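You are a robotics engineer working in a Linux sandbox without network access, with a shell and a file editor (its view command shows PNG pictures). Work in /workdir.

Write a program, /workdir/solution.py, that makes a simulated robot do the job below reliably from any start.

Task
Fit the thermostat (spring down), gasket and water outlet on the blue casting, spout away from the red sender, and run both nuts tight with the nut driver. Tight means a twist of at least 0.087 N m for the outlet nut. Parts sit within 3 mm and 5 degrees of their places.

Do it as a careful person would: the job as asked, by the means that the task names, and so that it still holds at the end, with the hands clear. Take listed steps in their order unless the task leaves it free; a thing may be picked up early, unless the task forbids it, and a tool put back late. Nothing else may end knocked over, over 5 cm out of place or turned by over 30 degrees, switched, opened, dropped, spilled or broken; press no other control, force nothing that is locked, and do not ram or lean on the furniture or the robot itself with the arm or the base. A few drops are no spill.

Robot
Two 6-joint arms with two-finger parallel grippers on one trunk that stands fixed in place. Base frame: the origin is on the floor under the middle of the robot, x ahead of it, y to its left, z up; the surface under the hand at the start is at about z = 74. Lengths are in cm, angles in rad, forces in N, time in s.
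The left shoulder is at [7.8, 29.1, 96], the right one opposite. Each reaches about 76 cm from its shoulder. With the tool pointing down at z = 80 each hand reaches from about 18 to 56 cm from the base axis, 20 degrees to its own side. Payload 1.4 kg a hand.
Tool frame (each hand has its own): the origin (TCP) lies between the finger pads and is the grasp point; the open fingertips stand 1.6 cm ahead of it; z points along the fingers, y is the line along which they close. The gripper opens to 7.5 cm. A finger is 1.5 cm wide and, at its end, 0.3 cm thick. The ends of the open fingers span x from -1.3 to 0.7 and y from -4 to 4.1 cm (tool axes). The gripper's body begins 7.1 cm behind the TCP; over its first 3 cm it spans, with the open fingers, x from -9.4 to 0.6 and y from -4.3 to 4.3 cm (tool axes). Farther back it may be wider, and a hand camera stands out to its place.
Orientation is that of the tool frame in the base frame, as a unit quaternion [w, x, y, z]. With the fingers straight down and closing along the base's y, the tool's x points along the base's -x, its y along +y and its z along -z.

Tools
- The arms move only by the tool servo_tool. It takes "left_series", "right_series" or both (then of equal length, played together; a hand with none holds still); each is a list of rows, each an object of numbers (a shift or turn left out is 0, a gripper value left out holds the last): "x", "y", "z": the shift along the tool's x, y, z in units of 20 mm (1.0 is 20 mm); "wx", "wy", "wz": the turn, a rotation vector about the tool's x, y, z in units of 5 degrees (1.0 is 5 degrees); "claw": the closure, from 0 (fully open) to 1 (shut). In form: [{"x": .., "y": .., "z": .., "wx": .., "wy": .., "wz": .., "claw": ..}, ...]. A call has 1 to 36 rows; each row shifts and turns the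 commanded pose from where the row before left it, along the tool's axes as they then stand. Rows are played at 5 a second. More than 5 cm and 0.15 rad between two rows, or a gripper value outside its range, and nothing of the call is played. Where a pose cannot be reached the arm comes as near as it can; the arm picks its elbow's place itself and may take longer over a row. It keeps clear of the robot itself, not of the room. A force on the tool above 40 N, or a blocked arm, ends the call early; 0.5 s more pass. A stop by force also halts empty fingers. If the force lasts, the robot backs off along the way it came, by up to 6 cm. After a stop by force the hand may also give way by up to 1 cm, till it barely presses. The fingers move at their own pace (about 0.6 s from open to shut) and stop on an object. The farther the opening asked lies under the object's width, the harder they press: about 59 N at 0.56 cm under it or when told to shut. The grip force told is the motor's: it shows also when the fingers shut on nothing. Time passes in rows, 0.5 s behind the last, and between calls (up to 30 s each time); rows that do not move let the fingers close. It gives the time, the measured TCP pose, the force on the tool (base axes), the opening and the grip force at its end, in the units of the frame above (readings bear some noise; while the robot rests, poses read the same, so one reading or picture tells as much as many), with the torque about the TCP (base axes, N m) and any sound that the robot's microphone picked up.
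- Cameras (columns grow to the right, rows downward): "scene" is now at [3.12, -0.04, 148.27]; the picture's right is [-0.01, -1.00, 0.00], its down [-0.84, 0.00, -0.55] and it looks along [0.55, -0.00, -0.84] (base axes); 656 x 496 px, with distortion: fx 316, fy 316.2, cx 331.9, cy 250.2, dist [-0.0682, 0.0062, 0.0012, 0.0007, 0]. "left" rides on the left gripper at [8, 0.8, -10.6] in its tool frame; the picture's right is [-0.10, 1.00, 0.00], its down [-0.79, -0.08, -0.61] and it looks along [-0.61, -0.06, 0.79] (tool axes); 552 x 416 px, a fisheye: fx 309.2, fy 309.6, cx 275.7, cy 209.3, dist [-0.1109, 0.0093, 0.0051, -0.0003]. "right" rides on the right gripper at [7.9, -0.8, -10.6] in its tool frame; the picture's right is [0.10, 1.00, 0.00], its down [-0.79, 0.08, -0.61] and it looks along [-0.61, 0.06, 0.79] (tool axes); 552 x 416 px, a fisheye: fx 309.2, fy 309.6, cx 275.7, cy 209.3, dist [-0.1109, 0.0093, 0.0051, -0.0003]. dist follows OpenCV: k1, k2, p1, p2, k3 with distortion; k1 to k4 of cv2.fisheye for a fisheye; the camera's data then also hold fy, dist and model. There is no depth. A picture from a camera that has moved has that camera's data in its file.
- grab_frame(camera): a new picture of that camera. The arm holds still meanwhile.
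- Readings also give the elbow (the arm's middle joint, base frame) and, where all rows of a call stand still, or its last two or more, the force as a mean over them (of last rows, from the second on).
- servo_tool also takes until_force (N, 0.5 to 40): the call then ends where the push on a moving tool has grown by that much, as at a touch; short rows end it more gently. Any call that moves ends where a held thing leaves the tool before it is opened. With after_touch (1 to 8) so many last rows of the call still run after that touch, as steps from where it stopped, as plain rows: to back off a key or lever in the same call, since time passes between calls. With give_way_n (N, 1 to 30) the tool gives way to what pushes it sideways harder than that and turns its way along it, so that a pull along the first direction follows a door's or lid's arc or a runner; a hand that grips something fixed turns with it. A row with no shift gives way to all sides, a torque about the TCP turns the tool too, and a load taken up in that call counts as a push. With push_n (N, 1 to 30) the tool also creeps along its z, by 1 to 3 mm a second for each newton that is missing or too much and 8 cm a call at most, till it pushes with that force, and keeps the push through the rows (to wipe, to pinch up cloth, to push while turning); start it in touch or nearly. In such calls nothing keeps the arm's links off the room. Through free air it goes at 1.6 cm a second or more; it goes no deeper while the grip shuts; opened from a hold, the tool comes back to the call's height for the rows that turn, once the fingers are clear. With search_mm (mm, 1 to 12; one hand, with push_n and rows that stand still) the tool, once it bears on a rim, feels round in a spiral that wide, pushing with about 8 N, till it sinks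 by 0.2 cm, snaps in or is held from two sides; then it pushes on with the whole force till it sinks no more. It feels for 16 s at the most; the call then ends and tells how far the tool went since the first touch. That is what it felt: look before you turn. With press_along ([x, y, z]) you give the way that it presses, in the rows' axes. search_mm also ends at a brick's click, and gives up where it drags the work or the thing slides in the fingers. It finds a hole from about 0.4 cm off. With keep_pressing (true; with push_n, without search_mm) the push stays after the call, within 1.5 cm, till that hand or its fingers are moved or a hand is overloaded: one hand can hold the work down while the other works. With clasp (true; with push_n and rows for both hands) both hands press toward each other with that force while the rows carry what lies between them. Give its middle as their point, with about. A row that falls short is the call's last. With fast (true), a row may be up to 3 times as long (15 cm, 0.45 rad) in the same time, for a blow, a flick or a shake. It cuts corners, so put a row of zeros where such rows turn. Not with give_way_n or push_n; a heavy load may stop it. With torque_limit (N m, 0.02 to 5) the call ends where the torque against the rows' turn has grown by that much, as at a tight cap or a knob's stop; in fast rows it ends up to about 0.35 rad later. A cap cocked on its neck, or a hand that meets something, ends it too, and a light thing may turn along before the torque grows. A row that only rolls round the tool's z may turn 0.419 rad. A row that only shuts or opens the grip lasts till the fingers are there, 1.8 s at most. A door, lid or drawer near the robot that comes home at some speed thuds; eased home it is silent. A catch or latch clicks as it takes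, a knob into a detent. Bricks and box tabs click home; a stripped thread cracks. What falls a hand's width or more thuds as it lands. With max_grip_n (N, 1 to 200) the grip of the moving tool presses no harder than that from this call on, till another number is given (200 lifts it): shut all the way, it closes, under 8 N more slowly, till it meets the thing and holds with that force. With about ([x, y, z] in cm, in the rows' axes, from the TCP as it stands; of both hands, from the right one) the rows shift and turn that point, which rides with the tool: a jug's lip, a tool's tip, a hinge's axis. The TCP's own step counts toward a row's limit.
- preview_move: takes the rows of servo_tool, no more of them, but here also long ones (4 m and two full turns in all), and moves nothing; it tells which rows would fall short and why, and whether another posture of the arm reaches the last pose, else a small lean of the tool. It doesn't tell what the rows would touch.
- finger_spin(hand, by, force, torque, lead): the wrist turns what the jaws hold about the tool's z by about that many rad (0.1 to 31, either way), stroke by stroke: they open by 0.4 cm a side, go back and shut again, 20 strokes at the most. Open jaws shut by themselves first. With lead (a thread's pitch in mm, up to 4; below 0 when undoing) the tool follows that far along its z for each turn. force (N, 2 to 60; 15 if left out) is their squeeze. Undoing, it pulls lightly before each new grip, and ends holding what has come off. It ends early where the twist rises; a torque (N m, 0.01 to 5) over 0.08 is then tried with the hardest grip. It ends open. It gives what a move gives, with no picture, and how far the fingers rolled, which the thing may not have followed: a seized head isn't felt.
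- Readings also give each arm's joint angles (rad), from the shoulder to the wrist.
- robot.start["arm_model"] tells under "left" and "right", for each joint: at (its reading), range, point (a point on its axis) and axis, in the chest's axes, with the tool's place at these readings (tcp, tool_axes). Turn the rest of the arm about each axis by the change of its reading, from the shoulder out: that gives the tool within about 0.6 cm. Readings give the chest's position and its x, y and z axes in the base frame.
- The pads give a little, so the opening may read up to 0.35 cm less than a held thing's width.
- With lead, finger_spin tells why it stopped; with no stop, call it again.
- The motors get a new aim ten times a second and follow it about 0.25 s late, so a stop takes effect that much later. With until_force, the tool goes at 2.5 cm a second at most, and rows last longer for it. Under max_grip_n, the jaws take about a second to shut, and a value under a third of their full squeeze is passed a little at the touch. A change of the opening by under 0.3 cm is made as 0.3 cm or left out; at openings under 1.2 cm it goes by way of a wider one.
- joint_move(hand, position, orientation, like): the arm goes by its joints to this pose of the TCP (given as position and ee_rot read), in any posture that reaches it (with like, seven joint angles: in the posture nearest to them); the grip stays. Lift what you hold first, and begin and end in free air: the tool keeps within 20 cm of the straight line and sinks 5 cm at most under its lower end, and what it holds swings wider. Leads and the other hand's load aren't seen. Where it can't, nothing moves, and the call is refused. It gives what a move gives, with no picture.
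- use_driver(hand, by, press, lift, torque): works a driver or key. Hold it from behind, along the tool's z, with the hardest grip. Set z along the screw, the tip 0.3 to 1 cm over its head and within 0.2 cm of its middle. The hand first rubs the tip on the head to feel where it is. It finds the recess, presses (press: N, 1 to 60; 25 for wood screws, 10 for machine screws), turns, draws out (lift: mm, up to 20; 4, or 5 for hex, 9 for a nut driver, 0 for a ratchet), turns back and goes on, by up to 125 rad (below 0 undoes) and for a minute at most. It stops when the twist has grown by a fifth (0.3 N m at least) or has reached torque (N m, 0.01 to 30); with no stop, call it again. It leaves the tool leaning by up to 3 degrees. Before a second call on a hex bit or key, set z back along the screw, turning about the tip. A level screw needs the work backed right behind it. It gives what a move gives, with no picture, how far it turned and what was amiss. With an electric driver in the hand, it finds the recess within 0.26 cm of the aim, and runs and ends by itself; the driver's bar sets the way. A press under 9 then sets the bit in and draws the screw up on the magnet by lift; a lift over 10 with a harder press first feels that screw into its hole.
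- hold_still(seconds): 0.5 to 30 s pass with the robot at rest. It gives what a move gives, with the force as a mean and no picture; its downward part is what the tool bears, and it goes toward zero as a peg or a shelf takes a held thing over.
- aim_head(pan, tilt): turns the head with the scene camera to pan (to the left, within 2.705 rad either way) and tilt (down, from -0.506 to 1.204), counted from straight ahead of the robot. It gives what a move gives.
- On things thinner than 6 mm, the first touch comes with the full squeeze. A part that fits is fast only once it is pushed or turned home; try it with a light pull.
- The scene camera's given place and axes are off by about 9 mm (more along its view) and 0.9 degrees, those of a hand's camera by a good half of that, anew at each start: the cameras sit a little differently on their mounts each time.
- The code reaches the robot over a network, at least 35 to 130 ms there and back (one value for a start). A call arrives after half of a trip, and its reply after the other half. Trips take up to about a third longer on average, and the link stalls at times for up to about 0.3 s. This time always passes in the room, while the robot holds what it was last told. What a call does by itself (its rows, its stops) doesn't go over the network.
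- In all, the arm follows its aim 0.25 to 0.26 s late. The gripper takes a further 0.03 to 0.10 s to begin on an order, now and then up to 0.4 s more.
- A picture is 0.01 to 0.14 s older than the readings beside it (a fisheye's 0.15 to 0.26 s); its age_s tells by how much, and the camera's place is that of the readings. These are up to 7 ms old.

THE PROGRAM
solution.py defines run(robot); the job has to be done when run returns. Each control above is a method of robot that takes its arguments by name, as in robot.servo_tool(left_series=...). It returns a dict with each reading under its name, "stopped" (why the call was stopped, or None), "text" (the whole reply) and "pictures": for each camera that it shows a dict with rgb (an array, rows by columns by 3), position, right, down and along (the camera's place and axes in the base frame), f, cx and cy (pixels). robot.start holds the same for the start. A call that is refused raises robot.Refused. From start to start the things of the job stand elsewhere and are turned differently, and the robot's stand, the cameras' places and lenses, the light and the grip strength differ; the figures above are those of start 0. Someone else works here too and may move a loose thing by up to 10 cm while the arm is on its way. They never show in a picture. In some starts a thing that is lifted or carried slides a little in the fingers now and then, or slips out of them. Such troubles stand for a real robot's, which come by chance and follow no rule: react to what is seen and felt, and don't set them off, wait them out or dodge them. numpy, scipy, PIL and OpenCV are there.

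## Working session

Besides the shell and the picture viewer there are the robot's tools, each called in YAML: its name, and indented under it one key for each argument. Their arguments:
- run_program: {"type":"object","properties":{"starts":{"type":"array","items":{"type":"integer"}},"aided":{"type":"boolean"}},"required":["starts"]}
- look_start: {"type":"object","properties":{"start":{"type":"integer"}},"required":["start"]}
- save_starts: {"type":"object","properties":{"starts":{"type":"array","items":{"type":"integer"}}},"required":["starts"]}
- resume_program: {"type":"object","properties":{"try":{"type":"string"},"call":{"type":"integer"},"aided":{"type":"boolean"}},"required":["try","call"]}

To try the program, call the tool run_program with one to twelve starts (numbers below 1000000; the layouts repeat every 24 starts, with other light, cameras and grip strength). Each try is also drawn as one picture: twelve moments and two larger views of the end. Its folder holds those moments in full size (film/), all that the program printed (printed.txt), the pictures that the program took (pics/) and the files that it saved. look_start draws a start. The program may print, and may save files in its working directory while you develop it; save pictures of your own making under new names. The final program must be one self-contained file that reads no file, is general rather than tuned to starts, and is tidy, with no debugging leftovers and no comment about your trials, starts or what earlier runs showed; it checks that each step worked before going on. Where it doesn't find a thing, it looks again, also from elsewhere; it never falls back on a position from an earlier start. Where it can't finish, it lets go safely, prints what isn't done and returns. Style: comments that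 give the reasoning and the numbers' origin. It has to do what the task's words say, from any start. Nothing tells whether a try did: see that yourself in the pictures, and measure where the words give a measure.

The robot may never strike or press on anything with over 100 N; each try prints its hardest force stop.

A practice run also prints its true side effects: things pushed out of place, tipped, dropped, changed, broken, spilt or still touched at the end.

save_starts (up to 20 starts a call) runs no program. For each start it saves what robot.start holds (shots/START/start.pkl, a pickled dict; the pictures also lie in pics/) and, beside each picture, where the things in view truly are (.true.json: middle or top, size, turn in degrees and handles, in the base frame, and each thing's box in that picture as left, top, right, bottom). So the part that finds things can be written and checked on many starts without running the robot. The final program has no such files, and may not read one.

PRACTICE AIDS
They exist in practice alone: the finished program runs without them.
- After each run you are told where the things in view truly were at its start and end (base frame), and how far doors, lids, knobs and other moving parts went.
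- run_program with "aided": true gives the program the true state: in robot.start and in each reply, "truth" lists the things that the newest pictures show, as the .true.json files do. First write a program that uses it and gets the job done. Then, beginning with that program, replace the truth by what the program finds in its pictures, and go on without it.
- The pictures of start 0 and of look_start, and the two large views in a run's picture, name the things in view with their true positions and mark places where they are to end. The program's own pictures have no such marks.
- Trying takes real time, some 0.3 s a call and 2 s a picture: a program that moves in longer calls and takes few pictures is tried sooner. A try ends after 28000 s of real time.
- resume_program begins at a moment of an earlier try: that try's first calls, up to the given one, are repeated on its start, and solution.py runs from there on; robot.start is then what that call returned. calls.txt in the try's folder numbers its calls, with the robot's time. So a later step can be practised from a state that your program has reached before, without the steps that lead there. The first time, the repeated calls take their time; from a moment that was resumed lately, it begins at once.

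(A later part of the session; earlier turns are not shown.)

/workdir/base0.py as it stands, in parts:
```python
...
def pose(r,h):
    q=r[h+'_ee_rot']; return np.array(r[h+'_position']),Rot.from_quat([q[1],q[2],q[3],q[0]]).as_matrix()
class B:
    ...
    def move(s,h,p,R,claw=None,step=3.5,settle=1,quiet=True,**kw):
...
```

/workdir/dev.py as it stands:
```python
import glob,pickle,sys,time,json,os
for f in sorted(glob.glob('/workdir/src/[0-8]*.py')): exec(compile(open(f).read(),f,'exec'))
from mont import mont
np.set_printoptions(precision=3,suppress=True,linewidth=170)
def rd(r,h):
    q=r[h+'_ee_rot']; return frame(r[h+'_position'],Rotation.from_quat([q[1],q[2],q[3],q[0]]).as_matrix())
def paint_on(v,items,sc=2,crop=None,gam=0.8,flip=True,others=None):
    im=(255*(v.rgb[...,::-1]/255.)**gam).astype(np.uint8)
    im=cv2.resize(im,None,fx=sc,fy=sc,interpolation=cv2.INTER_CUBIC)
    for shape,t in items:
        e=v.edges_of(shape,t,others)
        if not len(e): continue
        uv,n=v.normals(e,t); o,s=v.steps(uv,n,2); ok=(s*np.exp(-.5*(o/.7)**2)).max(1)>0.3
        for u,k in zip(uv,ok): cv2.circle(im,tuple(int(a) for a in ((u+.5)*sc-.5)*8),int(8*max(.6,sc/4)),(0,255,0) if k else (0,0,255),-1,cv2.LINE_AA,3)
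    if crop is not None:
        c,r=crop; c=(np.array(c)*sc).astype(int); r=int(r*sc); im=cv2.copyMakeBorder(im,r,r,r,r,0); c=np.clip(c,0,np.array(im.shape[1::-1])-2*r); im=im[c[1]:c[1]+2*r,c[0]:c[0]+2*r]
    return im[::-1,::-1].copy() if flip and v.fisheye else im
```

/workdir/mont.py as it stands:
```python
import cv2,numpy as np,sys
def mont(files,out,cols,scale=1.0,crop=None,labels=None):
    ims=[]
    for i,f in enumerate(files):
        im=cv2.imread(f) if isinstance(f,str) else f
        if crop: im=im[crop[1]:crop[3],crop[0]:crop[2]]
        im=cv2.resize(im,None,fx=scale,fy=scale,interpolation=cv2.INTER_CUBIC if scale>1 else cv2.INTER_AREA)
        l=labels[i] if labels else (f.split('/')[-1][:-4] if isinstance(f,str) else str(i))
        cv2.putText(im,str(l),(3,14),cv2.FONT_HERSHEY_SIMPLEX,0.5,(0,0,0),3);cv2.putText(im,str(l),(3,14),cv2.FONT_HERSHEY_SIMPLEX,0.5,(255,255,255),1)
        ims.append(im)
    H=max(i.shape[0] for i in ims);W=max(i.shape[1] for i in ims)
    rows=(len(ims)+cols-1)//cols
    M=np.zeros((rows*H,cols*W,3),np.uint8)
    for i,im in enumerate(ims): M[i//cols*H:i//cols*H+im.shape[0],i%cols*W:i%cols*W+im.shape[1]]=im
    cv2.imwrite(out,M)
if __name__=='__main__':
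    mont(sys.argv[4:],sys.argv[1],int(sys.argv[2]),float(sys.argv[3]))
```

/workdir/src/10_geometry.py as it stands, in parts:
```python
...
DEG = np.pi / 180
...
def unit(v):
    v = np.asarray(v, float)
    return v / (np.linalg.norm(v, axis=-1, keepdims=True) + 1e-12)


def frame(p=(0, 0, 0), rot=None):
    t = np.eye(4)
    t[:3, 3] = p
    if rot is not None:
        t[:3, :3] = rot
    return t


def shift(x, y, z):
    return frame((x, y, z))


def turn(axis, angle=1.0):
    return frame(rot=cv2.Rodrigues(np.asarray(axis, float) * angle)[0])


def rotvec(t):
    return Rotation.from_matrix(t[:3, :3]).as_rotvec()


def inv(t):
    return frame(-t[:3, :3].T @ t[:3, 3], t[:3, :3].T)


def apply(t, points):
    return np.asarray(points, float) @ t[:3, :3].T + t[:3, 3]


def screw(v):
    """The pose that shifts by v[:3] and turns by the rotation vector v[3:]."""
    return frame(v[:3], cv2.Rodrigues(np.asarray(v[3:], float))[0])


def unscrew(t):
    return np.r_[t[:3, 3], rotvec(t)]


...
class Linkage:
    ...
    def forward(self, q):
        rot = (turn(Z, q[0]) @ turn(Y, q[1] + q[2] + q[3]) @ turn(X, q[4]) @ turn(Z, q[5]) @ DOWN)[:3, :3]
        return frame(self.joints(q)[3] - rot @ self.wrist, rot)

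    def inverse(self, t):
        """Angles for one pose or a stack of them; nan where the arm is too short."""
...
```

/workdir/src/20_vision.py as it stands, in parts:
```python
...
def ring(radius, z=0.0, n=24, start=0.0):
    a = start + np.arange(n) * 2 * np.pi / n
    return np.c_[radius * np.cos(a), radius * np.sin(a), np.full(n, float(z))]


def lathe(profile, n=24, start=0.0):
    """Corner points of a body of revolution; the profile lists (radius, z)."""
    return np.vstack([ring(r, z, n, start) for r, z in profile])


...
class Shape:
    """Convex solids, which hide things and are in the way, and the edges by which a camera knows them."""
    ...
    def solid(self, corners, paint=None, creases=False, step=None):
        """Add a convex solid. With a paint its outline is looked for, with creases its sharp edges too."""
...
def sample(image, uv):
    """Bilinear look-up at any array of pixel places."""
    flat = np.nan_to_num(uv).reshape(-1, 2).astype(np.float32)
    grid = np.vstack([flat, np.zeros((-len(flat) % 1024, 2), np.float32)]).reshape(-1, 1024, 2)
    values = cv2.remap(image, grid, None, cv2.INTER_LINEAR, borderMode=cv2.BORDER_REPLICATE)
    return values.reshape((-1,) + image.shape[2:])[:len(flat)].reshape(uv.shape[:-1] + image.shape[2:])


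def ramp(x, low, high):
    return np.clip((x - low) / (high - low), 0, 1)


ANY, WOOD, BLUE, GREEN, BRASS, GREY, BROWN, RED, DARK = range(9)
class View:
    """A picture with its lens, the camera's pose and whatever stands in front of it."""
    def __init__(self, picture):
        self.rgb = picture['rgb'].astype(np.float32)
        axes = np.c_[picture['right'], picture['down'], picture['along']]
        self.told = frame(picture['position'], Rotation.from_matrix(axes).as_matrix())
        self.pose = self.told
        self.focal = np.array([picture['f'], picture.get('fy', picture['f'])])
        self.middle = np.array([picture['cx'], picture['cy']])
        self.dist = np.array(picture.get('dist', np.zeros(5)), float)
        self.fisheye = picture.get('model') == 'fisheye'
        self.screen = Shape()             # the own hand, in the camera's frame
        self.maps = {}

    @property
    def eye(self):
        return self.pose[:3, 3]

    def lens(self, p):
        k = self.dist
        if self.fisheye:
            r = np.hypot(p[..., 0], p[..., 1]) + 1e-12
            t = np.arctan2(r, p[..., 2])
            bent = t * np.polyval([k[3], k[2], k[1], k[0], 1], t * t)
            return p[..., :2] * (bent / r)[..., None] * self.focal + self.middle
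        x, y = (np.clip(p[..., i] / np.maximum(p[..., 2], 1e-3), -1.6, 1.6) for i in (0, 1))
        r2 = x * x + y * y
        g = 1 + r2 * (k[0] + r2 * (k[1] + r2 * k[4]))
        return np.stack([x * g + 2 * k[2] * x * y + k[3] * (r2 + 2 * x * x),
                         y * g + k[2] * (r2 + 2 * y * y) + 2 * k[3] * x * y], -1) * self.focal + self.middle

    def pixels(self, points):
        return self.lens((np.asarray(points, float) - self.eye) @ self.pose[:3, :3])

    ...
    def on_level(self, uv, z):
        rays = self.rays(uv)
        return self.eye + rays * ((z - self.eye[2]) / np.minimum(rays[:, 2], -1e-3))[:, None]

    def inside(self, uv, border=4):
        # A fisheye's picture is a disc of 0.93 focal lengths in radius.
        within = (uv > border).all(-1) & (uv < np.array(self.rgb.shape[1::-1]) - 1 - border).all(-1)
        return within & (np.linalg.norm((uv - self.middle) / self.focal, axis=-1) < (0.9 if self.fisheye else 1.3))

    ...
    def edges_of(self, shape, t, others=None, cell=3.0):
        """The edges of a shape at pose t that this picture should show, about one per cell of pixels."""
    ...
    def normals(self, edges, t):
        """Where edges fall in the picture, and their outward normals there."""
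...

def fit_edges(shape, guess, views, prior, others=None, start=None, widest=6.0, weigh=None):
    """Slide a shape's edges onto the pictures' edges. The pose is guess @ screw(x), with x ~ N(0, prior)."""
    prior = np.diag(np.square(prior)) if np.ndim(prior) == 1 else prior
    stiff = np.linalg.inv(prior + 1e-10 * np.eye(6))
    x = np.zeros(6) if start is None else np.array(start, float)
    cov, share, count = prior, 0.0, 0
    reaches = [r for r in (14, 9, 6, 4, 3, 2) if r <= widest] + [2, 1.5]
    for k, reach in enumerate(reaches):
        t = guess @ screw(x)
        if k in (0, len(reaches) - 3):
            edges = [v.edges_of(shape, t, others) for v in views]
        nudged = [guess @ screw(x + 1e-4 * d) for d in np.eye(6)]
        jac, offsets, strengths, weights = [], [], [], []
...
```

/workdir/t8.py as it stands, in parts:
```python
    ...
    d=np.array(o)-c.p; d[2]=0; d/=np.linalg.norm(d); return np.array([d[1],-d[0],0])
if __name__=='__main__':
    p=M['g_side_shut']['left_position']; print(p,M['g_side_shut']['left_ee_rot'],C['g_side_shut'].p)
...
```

View /workdir/v/a.png

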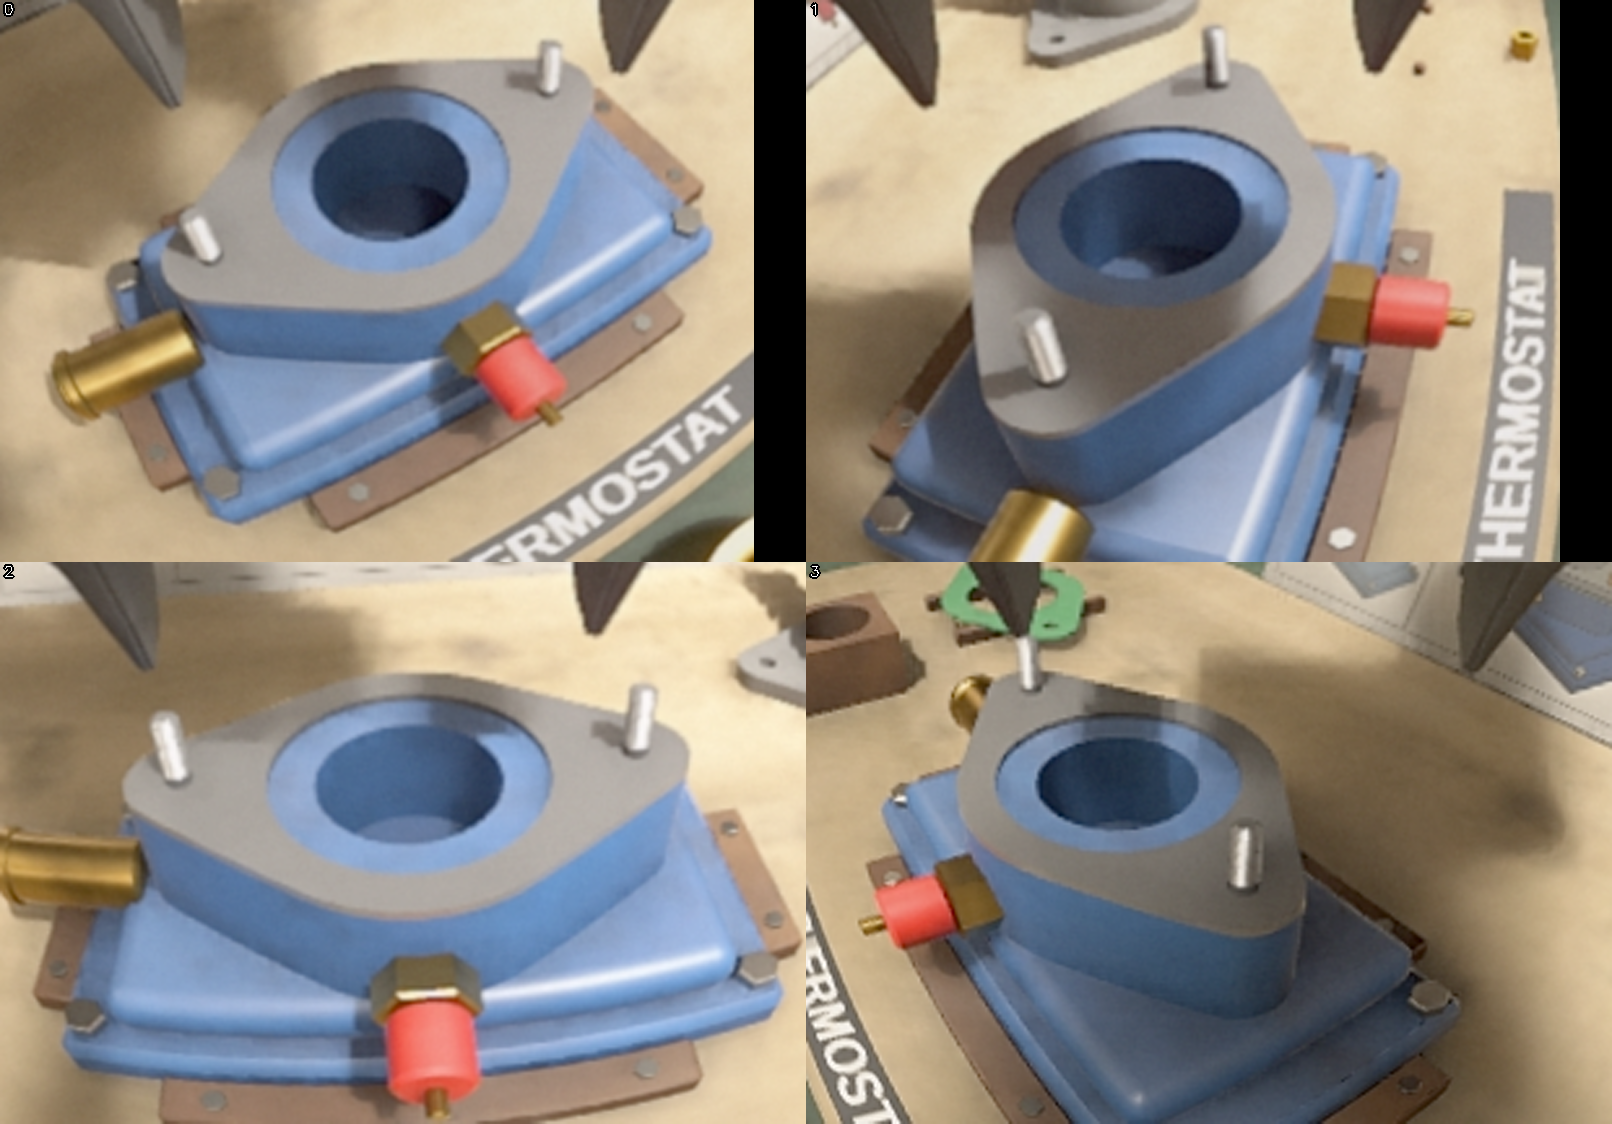

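View /workdir/v/b.png

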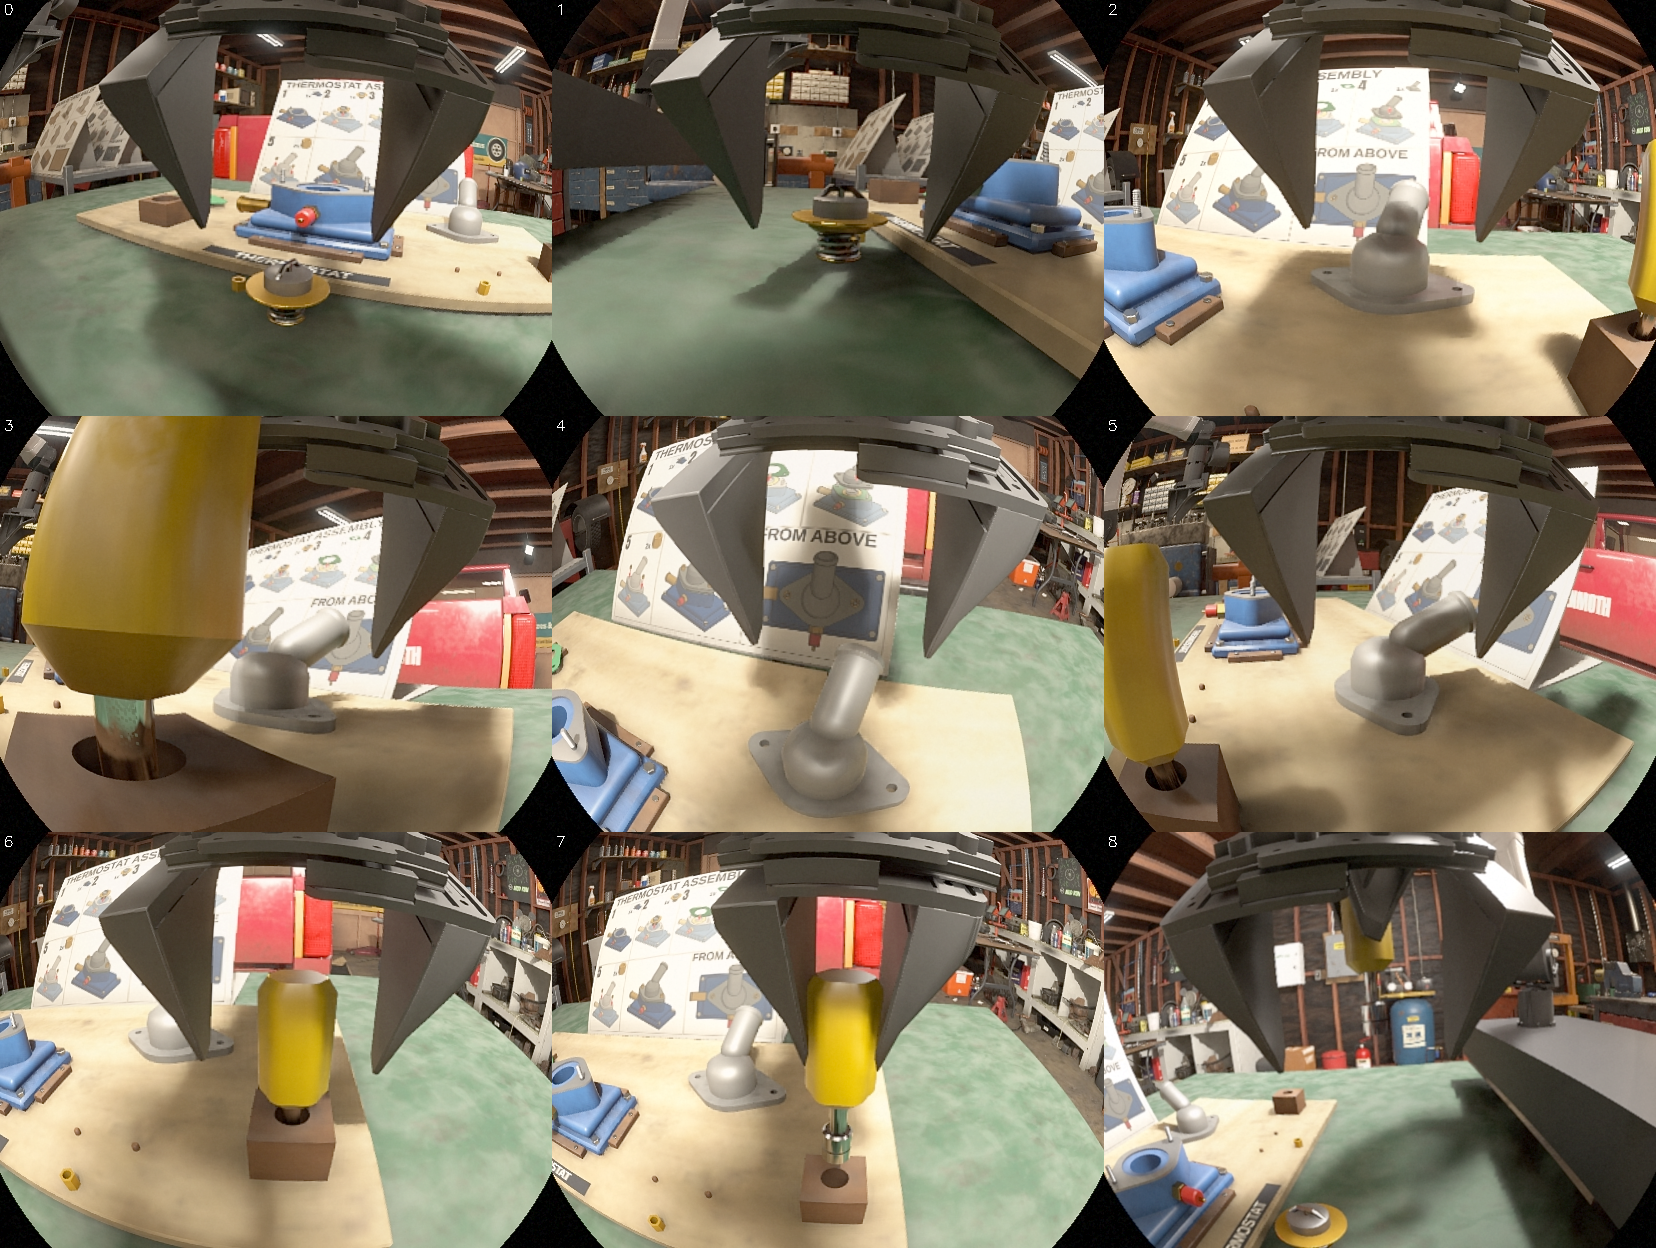

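```bash
cd /workdir; cat > t11.py <<'E'
from dev import *
ims=[];lab=[]
for run,tags in (('006_start2',('g_side_open','g_front_15','g_far')),('005_start2',('side_open','front_shut','front_00'))):
    L=pickle.load(open(f'runs/{run}/log.pkl','rb'))[1]
    for t,h,r,m in L:
        if t in tags: ims.append((255*(r['pictures'][h]['rgb'][::-1,::-1,::-1]/255.)**.6).astype(np.uint8)); lab.append(t)
mont(ims,'v/a.png',3,1.0,labels=lab)
E
python t11.py; python - <<'E'
import cv2
a=cv2.imread('/workdir/runs/006_start2/film.png'); print(a.shape)
E
ls runs/006_start2/film
```

```text
(1000, 1280, 3)
00_0s.png
01_11s.png
02_21s.png
03_32s.png
04_45s.png
05_56s.png
06_74s.png
07_85s.png
08_96s.png
09_109s.png
10_123s.png
11_130s.png
```

View /workdir/v/a.png

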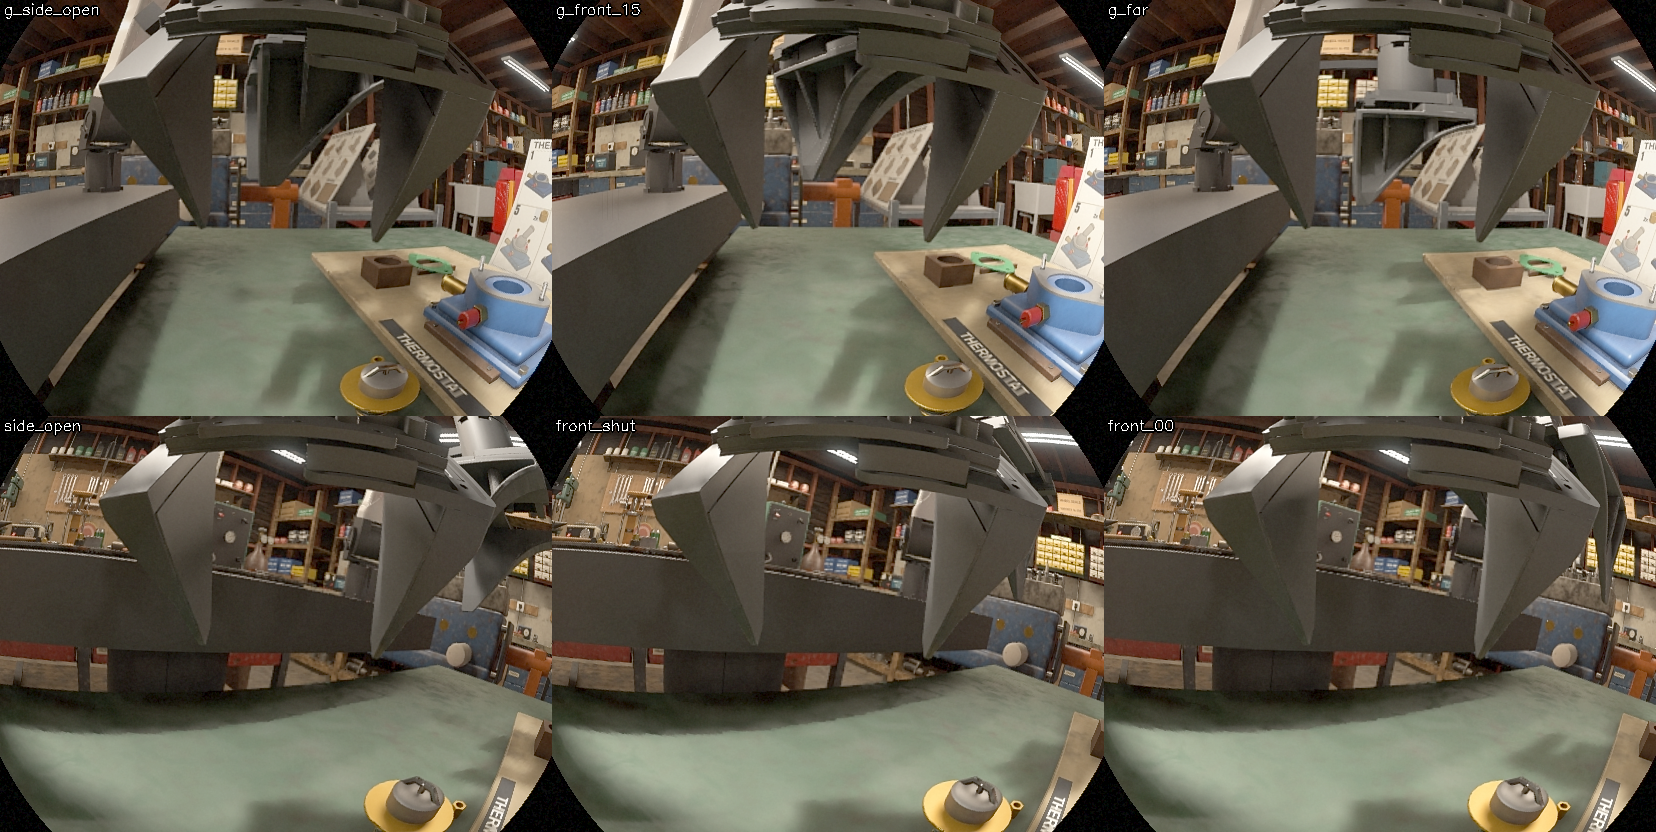

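View /workdir/runs/006_start2/film.png

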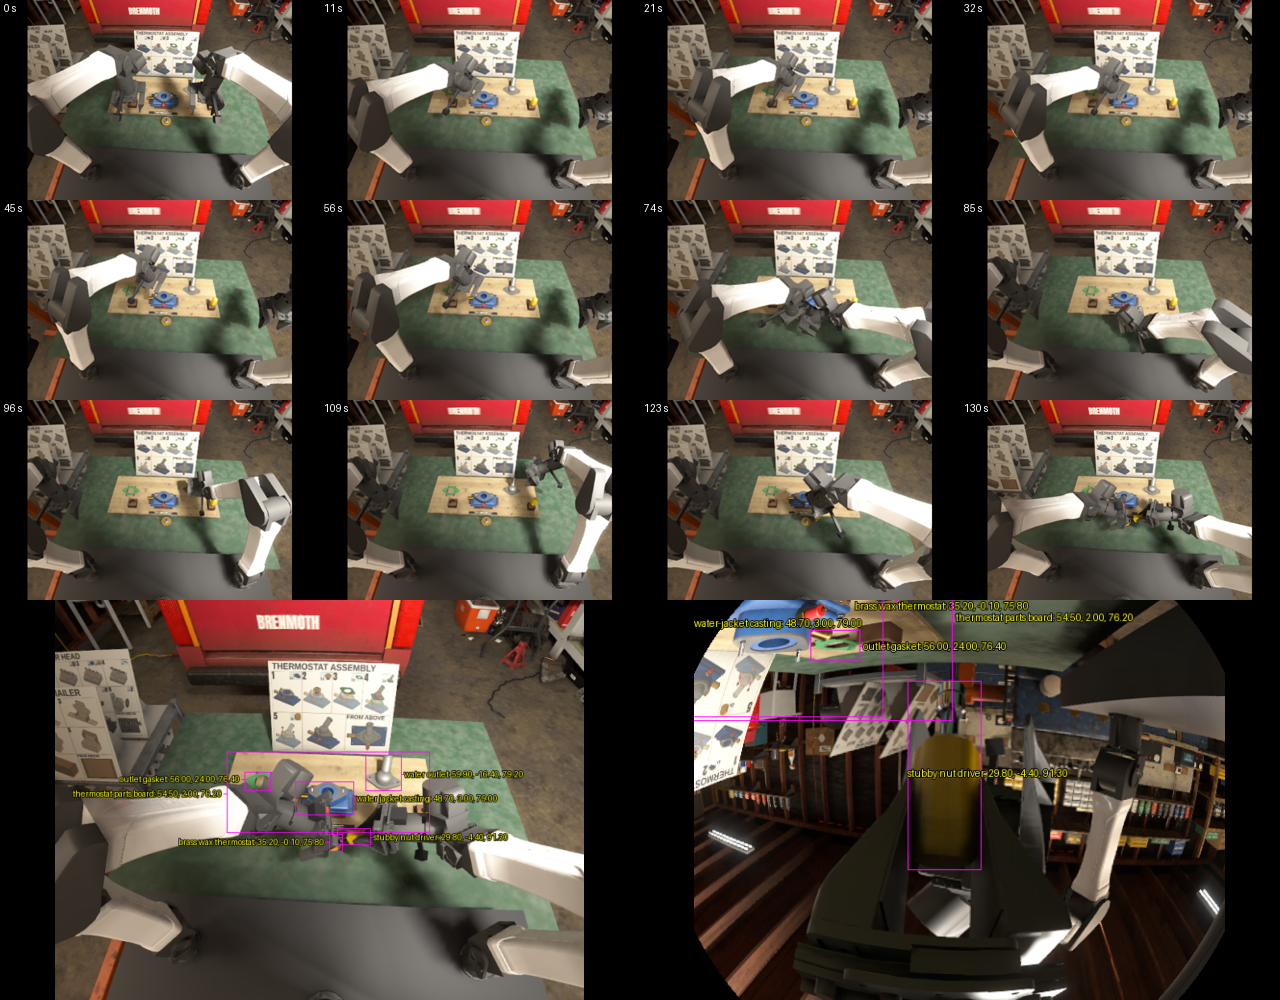

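```bash
cd /workdir; cat > models.src <<'E'


# ---------------------------------------------------------------- the things of the job
# All sizes are in cm and were measured by fitting these outlines to close pictures. The board's frame has
# its origin in the middle of the casting's face, x away from the red sender and y along the two studs.

TABLE, BOARD_TOP = -7.0, «-5.5»
STUD_Y, STUD_TOP = 4.6, «1.6»
GASKET_THICK, FLANGE_THICK, NUT_HIGH = 0.15, «0.6», «0.9»
HOLDER = np.array([«-3.5», «-29.0», «-2.5»])
SEAT = «-0.2»


def lozenge(z):
    return np.vstack([ring(3.7, z, 48), ring(1.2, z) + STUD_Y * Y, ring(1.2, z) - STUD_Y * Y])


def lozenge_line(z):
    points = lozenge(z)
    return points[ConvexHull(points[:, :2]).vertices]


def pillow(x, y, low, high, r):
    """A box with rounded edges."""
    ball = lathe([(r * np.cos(a), r * np.sin(a)) for a in np.radians([-90, -50, -15, 15, 50, 90])], 8, np.pi / 8)
    return (box((r - x, x - r), (r - y, y - r), (low + r, high - r))[:, None] + ball).reshape(-1, 3)


def make_board():
    s = Shape(0.3).solid(box((«-10.0», «20.0»), («-34.0», «34.0»), (TABLE, BOARD_TOP)), WOOD, True, 0.8)
    s.line(box((«-9.5», «-7.9»), («-8.5», «8.5»), [BOARD_TOP])[[0, 2, 3, 1]], Z, DARK)      # the label
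    for side in (-1, 1):                                                                   # cleats, rails, pegs
        s.solid(box((side * «4.6», side * «5.7»), np.array([-1, 1]) * «5.6», (BOARD_TOP, «-5.0»)), BROWN, True)
        s.solid(box(np.array([-1, 1]) * «2.6», (side * «8.1», side * «9.3»), (BOARD_TOP, «-5.0»)), BROWN, True)
        s.solid(box((«2.7», «10.3»), 22 + side * np.array([«2.15», «2.65»]), (BOARD_TOP, -4.7)), BROWN, True)
        s.solid(lathe([(0.3, BOARD_TOP), (0.3, -5.0)], 8) + [-4.7, -17.5 + 2.5 * side, 0])
    nest = np.array([«-3.5», «19.0», «-2.9»])
    for middle, half, hole in ((nest, «2.6», «1.85»), (HOLDER, «2.0», «0.9»)):
        s.solid(box((-half, half), (-half, half), (BOARD_TOP - middle[2], 0)) + middle, BROWN, True)
        s.line(ring(hole) + middle, Z, ANY)
    return s


def make_casting():
    s = Shape(0.2).solid(pillow(«4.5», «8.0», BOARD_TOP, «-4.5», 0.3), BLUE, step=0.3)
    s.solid(pillow(«3.9», «7.0», BOARD_TOP, «-3.0», 0.5), ANY, step=0.3)
    axis = «-1.8» * Z
    for profile, n, paint in (([(«1.0», 3.5), («1.0», «4.6»)], 6, BRASS), ([(«0.7», 4.6), («0.7», «5.8»)], 16, RED)):
        s.solid(apply(turn(Y, -np.pi / 2), lathe(profile, n, np.pi / 6)) + axis, paint)    # the sender
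    s.solid(apply(turn(X, -np.pi / 2), lathe([(«0.8», 5.6), («0.8», «10.0»)], 16)) + «-2.0» * Z, BRASS)
    s.solid(np.vstack([lozenge(-3.2), lozenge(0)]), ANY, True)
    for side in (-1, 1):
        s.solid(lathe([(«0.28», 0), («0.28», STUD_TOP - 0.05), (0.2, STUD_TOP)], 12) + side * STUD_Y * Y, ANY, step=0.1)
    return s


def make_bore():
    """What the thermostat, gasket and outlet come to hide."""
    s = Shape(0.15).solid(lathe([(0.1, -1), (0.1, -0.9)], 4))
    return s.line(ring(«2.8», 0, 48), Z, BLUE).line(ring(«1.85», SEAT, 48), Z, ANY)


def make_thermostat():
    """The origin is in the underside of the flange; the spring hangs below."""
    s = Shape(0.1).solid(lathe([(«1.3», «-2.1»), («1.3», 0)]), ANY)
    s.solid(lathe([(1.3, «-0.5»), («1.85», 0)]))
    s.solid(lathe([(2.7, 0), (2.7, «0.15»)], 48), BRASS)
    cap, top = «1.55», «1.1»
    s.solid(lathe([(cap, 0.15), (cap, top)], 32), ANY, True)
    return s.solid(lathe([(1.2, top), (0.5, 1.6)], 8))


def make_gasket():
    s = Shape(0.12)
    for part in np.array_split(np.arange(48), 8):
        a = np.r_[part, part[-1] + 1] * np.pi / 24
        rays = np.c_[np.cos(a), np.sin(a), 0 * a]
        planes = ConvexHull(lozenge(0)[:, :2]).equations
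        outer = 1 / (rays[:, :2] @ planes[:, :2].T / -planes[:, 2]).max(1)
        flat = np.vstack([rays * 2.55, rays * outer[:, None] * 0.97])
        s.solid(np.vstack([flat + 0.05 * Z, flat + 0.1 * Z]))
    s.line(lozenge_line(GASKET_THICK / 2), Z, GREEN).line(ring(«2.35», GASKET_THICK / 2, 48), Z, GREEN, flip=True)
    for side in (-1, 1):
        s.line(ring(«0.35», GASKET_THICK / 2, 16) + side * STUD_Y * Y, Z, GREEN, flip=True)
    return s


def make_outlet():
    """The origin is in the underside of the flange; the spout points along x."""
    s = Shape(0.15).solid(np.vstack([lozenge(0), lozenge(FLANGE_THICK)]), GREY, True)
    for side in (-1, 1):
        s.line(ring(«0.36», FLANGE_THICK, 16) + side * STUD_Y * Y, Z, ANY)
    dome = «2.7»
    s.solid(lathe([(dome, FLANGE_THICK), (dome, «2.8»), («2.45», 3.5), («1.9», 4.0), (1.0, «4.4»)], 32), GREY)
    spout = shift(«1.0», 0, «3.7») @ turn(Y, «1.0»)
    pipe, end = «1.45», «5.3»
    s.solid(apply(spout, lathe([(pipe, -0.3), (pipe, end)])), GREY)
    return s.solid(apply(spout, lathe([(pipe, end - «0.9»), («1.6», end - «0.5»), (pipe, end)])), GREY)


def make_nut():
    """The origin is in its middle; two flats face along y."""
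    s = Shape(0.06).solid(lathe([(«0.577», -NUT_HIGH / 2), («0.577», NUT_HIGH / 2)], 6), BRASS, True)
    return s.line(ring(«0.3», NUT_HIGH / 2, 16), Z, ANY).line(ring(«0.3», -NUT_HIGH / 2, 16), -Z, ANY)


def make_driver():
    """The origin is in the mouth of the socket; two flats of the handle face along y."""
    socket, shaft, handle = «0.8», «0.42», «1.6»
    s = Shape(0.12).solid(lathe([(socket, 0), (socket, «1.8»), (shaft, «2.3»)]), ANY)
    s.solid(lathe([(shaft, 2.0), (shaft, 4.5)], 12), ANY)
    return s.solid(lathe([(«1.0», «3.9»), (handle, «4.6»), (handle, «9.3»), («1.2», 9.8)], 6), BRASS)


def make_fingers(opening):
    """Both fingers in the tool's frame. Only the edges that the hand's own camera sees well are noted."""
    zs = np.array([1.6, 0.6, -0.4, -1.4, -2.4, -3.4, -4.4, -5.4, -6.2])
    thick = np.array([«0.28», «0.4», «0.56», «0.75», «1.16», «1.57», «1.99», «2.4», «2.49»])
    back = np.array([«-0.75», «-1.43», «-2.23», «-2.86», «-3.5», «-4.17», «-4.88», -6.1, -8.0])
    pad = «0.08»
    s = Shape(0.1)
    for side in (-1, 1):
        outer = np.c_[np.full(9, 0.72), side * (opening / 2 + thick), zs]
        inner = np.c_[np.full(9, 0.72), np.full(9, side * (opening / 2 + pad)), zs]
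        rear = np.c_[back, inner[:, 1], zs]
        for part in (slice(0, 4), slice(3, 9)):
            s.solid(np.vstack([outer[part], inner[part], rear[part], rear[part] + side * 0.2 * Y]))
        for line in (outer, rear[:7], np.array([inner[0], rear[0]]), np.array([outer[0], inner[0]])):
            s.line(line, unit([0.6, 0, -0.8]), ANY, closed=False)
    return s


def make_palm():
    return Shape().solid(box((-9.4, 0.9), (-6.5, 6.5), (-10.0, -6.3)))


BOARD, CASTING, BORE = make_board(), make_casting(), make_bore()
THERMOSTAT, GASKET, OUTLET, NUT, DRIVER = make_thermostat(), make_gasket(), make_outlet(), make_nut(), make_driver()
PALM = make_palm()
E
cat > mk.py <<'E'
import re
def mk():
    s=open('/workdir/models.src').read()
    open('/workdir/src/30_models.py','w').write(s.replace('«','').replace('»',''))
if __name__=='__main__': mk()
E
python mk.py
cat > t12.py <<'E'
from dev import *
import cam
G=pickle.load(open('fits2.pkl','rb'))
print(type(G),len(G)); g=G[0]; print([type(x) for x in g]); print(g[:3], g[4].__dict__.keys())
for n in 'BOARD CASTING BORE THERMOSTAT GASKET OUTLET NUT DRIVER'.split(): s=globals()[n]; print(n,len(s.solids),len(s.edges),[len(x[0]) for x in s.solids])
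E
time python t12.py
```

```text
<class 'tuple'> 2
[<class 'str'>, <class 'str'>, <class 'str'>, <class 'str'>, <class 'str'>, <class 'str'>, <class 'str'>, <class 'str'>, <class 'str'>, <class 'str'>, <class 'str'>]Traceback (most recent call last):
  File "/workdir/t12.py", line 4, in <module>
    print(type(G),len(G)); g=G[0]; print([type(x) for x in g]); print(g[:3], g[4].__dict__.keys())
                                                                      ~^^^^
KeyError: slice(None, 3, None)

real	0m0.465s
user	0m0.538s
sys	0m0.092s
```

```bash
cd /workdir; python - <<'E'
s=open('src/20_vision.py').read()
s=s.replace('''    def lens(self, p):
''','''    def paint(self, paint, blur=0.0):
        """How much each pixel looks like a paint (0 to 1). Colours are told by hue alone, so shade doesn't matter."""
        if not self.maps:
            r, g, b = cv2.split(cv2.GaussianBlur(self.rgb, (0, 0), 0.6) * self.balance)
            total = r + g + b + 8
            warm, yellow = (r - g) / total, (g - b) / total
            # The limits lie midway between the hues of the things: wood is at (0.06, 0.10), the mat at (-0.08, 0.09).
            self.maps = {(p, 0.0): m.astype(np.float32) for p, m in {
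                WOOD: ramp(warm, -0.02, 0.02) * ramp(warm, 0.15, 0.11) * ramp(yellow, 0.03, 0.06) * ramp(yellow, 0.24, 0.18),
                BLUE: ramp(yellow, -0.02, -0.08),
                GREEN: ramp(warm, -0.11, -0.17) * ramp(yellow, 0.06, 0.12),
                BRASS: ramp(yellow, 0.17, 0.25) * ramp(warm, -0.05, 0.0),
                GREY: ramp(yellow, 0.075, 0.04) * ramp(yellow, -0.07, -0.03) * ramp(abs(warm - 0.01), 0.07, 0.04),
                BROWN: ramp(warm, 0.09, 0.14) * ramp(warm, 0.35, 0.28) * ramp(yellow, 0.2, 0.15),
                RED: ramp(warm, 0.25, 0.35),
                DARK: ramp(total / cv2.dilate(total, np.ones((15, 15))), 0.7, 0.4)}.items()}
        if (paint, blur) not in self.maps:
            self.maps[paint, blur] = cv2.GaussianBlur(self.maps[paint, 0.0], (0, 0), blur)
        return self.maps[paint, blur]

    def lens(self, p):
''')
s=s.replace('''        self.maps = {}

    @property''','''        self.balance = np.ones(3, np.float32)
        self.maps = {}

    @property''')
s=s.replace('''    prior = np.diag(np.square(prior)) if np.ndim(prior) == 1 else prior
    stiff = np.linalg.inv(prior + 1e-10 * np.eye(6))
''','''    prior = covariance(prior)
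    stiff = np.linalg.inv(prior)
''')
s=s.replace('''def fit_edges(''','''def covariance(spread):
    return (np.diag(np.square(spread)) if np.ndim(spread) == 1 else spread) + 1e-10 * np.eye(6)


def fit_edges(''')
s+='''

def search_paint(shape, guess, views, prior, others=None):
    """Draw many poses from the prior and close in on those whose outline has the right colours on its inside.

    Returns the best change x from the guess (see fit_edges) and its score, from 0 to 1."""
    root = np.linalg.cholesky(covariance(prior))
    parts = []
    for v in views:
        e = v.edges_of(shape, guess, others)
        e = e[e[:, 16] != ANY]
        e = e[::len(e) // 400 + 1]
        if len(e):
            uv, normal = v.normals(e, guess)
            rate = np.stack([(v.pixels(apply(guess @ screw(1e-3 * d), e[:, :3])) - uv) * 1e3 for d in root.T])
            parts += [(v, int(p), uv[i], normal[i], rate[:, i]) for p in np.unique(e[:, 16]) for i in [e[:, 16] == p]]
    if not parts:
        return np.zeros(6), 0.0
    reach = np.sqrt(np.median(np.concatenate([(rate ** 2).sum((0, 2)) for *_, rate in parts])))
    size = np.sqrt(np.concatenate([uv for _, _, uv, *_ in parts]).var(0).sum())
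    dice = np.random.default_rng(0)
    z, spread = np.zeros((1, 6)), 1.3
    while True:
        z = np.vstack([z, z[dice.integers(len(z), size=1500)] + spread * dice.normal(size=(1500, 6))])
        blur = float(np.clip(round(min(0.3 * reach * spread, 0.3 * size)), 1, 10))
        score = 0
        for v, paint, uv, normal, rate in parts:
            places = uv + np.tensordot(z, rate, 1)
            colour = v.paint(paint, blur)
            score += (sample(colour, places - 1.5 * blur * normal) - sample(colour, places + 1.5 * blur * normal)).sum(1)
        score = score / sum(len(uv) for _, _, uv, *_ in parts)
        best = np.argsort(-score + 0.003 * (z * z).sum(1))[:20]
        z, spread = z[best], 0.6 * spread
        if reach * spread < 1.0:
            return root @ z[0], score[best[0]]
'''
open('src/20_vision.py','w').write(s)
E
cat > src/40_estimate.py <<'E'


# ---------------------------------------------------------------- where a hand truly is

class Estimate:
    """A Kalman filter for the errors of one arm, in the board's frame.

    The motors' readings miss the true hand by degrees. The errors are: a fixed offset in each joint, a slack in each
    joint that changes as it moves, the camera's seat on the hand, and where the arm's foot stands."""

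    OFFSET, SLACK, SEAT, FOOT = (slice(6 * i, 6 * i + 6) for i in range(4))
    PLAY = np.array([0.12, 0.15, 0.2, 0.3, 0.3, 0.3]) * DEG

    def __init__(self, arm, mount, board):
        self.arm, self.nominal_mount = arm, mount
        self.foot = inv(board) @ frame(arm.root)
        self.x = np.zeros(24)
        spread = np.r_[np.array([1, 1.2, 1.5, 2.5, 2.5, 2.5]) * DEG, self.PLAY, [0.45] * 3, [0.5 * DEG] * 3,
                       1.5, 1.5, 0.4, 0.15 * DEG, 0.15 * DEG, DEG]
        self.cov = np.diag(spread ** 2)

    def base(self, x=None):
        x = self.x if x is None else x
        return self.foot @ screw(x[self.FOOT]) @ frame(-self.arm.root)

    def tool(self, q, x=None):
        x = self.x if x is None else x
        return self.base(x) @ self.arm.forward(q + x[self.OFFSET] + x[self.SLACK])

    def mount(self, x=None):
        return self.nominal_mount @ screw((self.x if x is None else x)[self.SEAT])

    def angles(self, poses):
        """The readings at which the tool truly has these poses."""
        return self.arm.inverse(inv(self.base()) @ poses) - self.x[self.OFFSET] - self.x[self.SLACK]

    def moved(self, change):
        """The slack is forgotten as the joints move."""
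        keep = np.ones(24)
        keep[self.SLACK] = np.exp(-(abs(change) + 0.3 * abs(change).max()) / 0.3)
        self.x *= keep
        self.cov *= np.outer(keep, keep)
        self.cov[self.SLACK, self.SLACK] += np.diag(self.PLAY ** 2 * (1 - keep[self.SLACK] ** 2))

    def rates(self, relative):
        back = inv(relative(self.x))
        return np.stack([unscrew(back @ relative(self.x + 1e-5 * d)) * 1e5 for d in np.eye(24)], 1)

    def learn(self, relative, measure, noise):
        """relative(x) is a shape's pose as the camera would see it; measure(prior) gives a Fit about that, or None."""
        rates, before = self.rates(relative), relative(self.x)
        prior = rates @ self.cov @ rates.T + covariance(noise)
        fit = measure(prior)
        if fit is not None:
            gain = self.cov @ rates.T @ np.linalg.inv(prior)
            found = before @ screw(fit.x)
            # The first corrections are large, so a second step takes up what the linear one leaves.
            self.x += gain @ fit.x
            self.x += gain @ unscrew(inv(relative(self.x)) @ found) * (np.linalg.norm(fit.x[:3]) > 0.5)
            self.cov -= gain @ (prior - fit.cov) @ gain.T
        return fit
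E
cat > t12.py <<'E'
from dev import *
SC=BOARD+CASTING+BORE
def find_board(v):
    blue=v.paint(BLUE,2.0); n,lab,st,cen=cv2.connectedComponentsWithStats((blue>.5).astype(np.uint8))
    out=[]
    for i in range(1,n):
        p=v.on_level(cen[i],78.5)[0]; area=st[i,4]*(np.linalg.norm(p-v.eye)/v.focal[0])**2
        if 40<area<400 and 25<p[0]<75 and abs(p[1])<45:
            for yaw in (0,-.3,.3):
                g=frame(np.r_[p[:2]+[1.5,0],81])@turn(Z,yaw); x,s=search_paint(SC,g,[v],[2,2,.3,.01,.01,.12]); out.append((s,g@screw(x)))
    s,g=max(out,key=lambda a:a[0])
    return s,fit_edges(SC,g,[v],[1,1,1,.02,.02,.03],widest=3)
if __name__=='__main__':
  ims=[]
  for d in sorted(os.listdir('shots'),key=int):
    s=pickle.load(open(f'shots/{d}/start.pkl','rb')); v=View(s['pictures']['scene'])
    th=[t for c in('scene','left','right') for t in json.load(open(f'shots/{d}/pics/000_{c}.true.json'))['things'] if 'gasket' in t['name']]
    t0=time.time()
    try: sc,f=find_board(v)
    except ValueError: print(d,'none'); continue
    print(d,round(sc,2),round(f.share,2),f.pose[:3,3]-np.array(th[0]['centre'])+[6.5,22,-4.6],rotvec(f.pose)/DEG,round(time.time()-t0,1))
    ims.append(paint_on(v,[(SC,f.pose)],2,(v.pixels(f.pose[:3,3]),140)))
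  mont(ims[:9],'v/a.png',3)
E
time python t12.py
```

```text
0 0.3 0.72 [ 0.665 -0.567  0.333] [ 0.051 -0.777 -0.789] 0.7
1 0.34 0.77 [ 0.674 -0.568 -0.328] [-0.176  0.521 -0.234] 0.7
2 0.29 0.69 [-0.388 -0.841 -0.613] [-0.161  0.667 -0.22 ] 0.7
3 none
4 none
5 0.18 0.61 [-1.077  0.668 -0.097] [-1.369  0.573 -0.819] 0.6
6 0.38 0.83 [ 0.081  1.631 -0.105] [ 0.547  0.299 -0.008] 0.6
7 0.39 0.83 [-0.956 -0.72  -1.851] [-0.328  1.492 -0.47 ] 0.4
8 none
9 none
10 0.33 0.78 [-1.152  0.632  0.846] [ 0.427  0.683 -1.075] 0.5
11 none
12 none
13 0.31 0.66 [-0.991  1.827  0.069] [ 1.341 -1.39   0.454] 0.5
14 0.26 0.64 [ 0.833 -0.21  -0.519] [ 0.178 -2.246 -0.082] 0.4
15 0.38 0.83 [0.692 0.405 0.447] [ 0.139  0.335 -0.15 ] 0.5
16 none
17 none
18 0.4 0.85 [ 0.28  -0.105 -0.607] [ 0.265  0.672 -0.398] 0.5
19 0.3 0.7 [ 1.289  0.342 -0.474] [ 0.36  -0.876  0.556] 0.4
20 0.31 0.76 [ 0.594 -0.583 -0.513] [-0.733 -0.669 -0.564] 0.6
21 none
22 0.25 0.65 [-0.182 -0.904  0.019] [-0.711 -0.276 -0.845] 0.4
23 0.26 0.7 [ 0.367  0.658 -1.343] [ 0.718  0.645 -0.771] 0.6
24 0.29 0.71 [-0.314  1.514 -1.357] [0.749 0.543 0.577] 0.4
25 0.28 0.68 [ 0.014 -1.297  0.757] [-0.241 -0.717 -0.629] 0.4
26 none
27 none
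48 0.33 0.74 [-1.792  0.588  0.58 ] [-0.081  0.375  0.326] 0.6
49 0.35 0.73 [ 0.197  0.797 -0.64 ] [-0.216 -0.256 -0.124] 0.5
real	0m12.091s
user	0m20.785s
sys	0m1.747s
```

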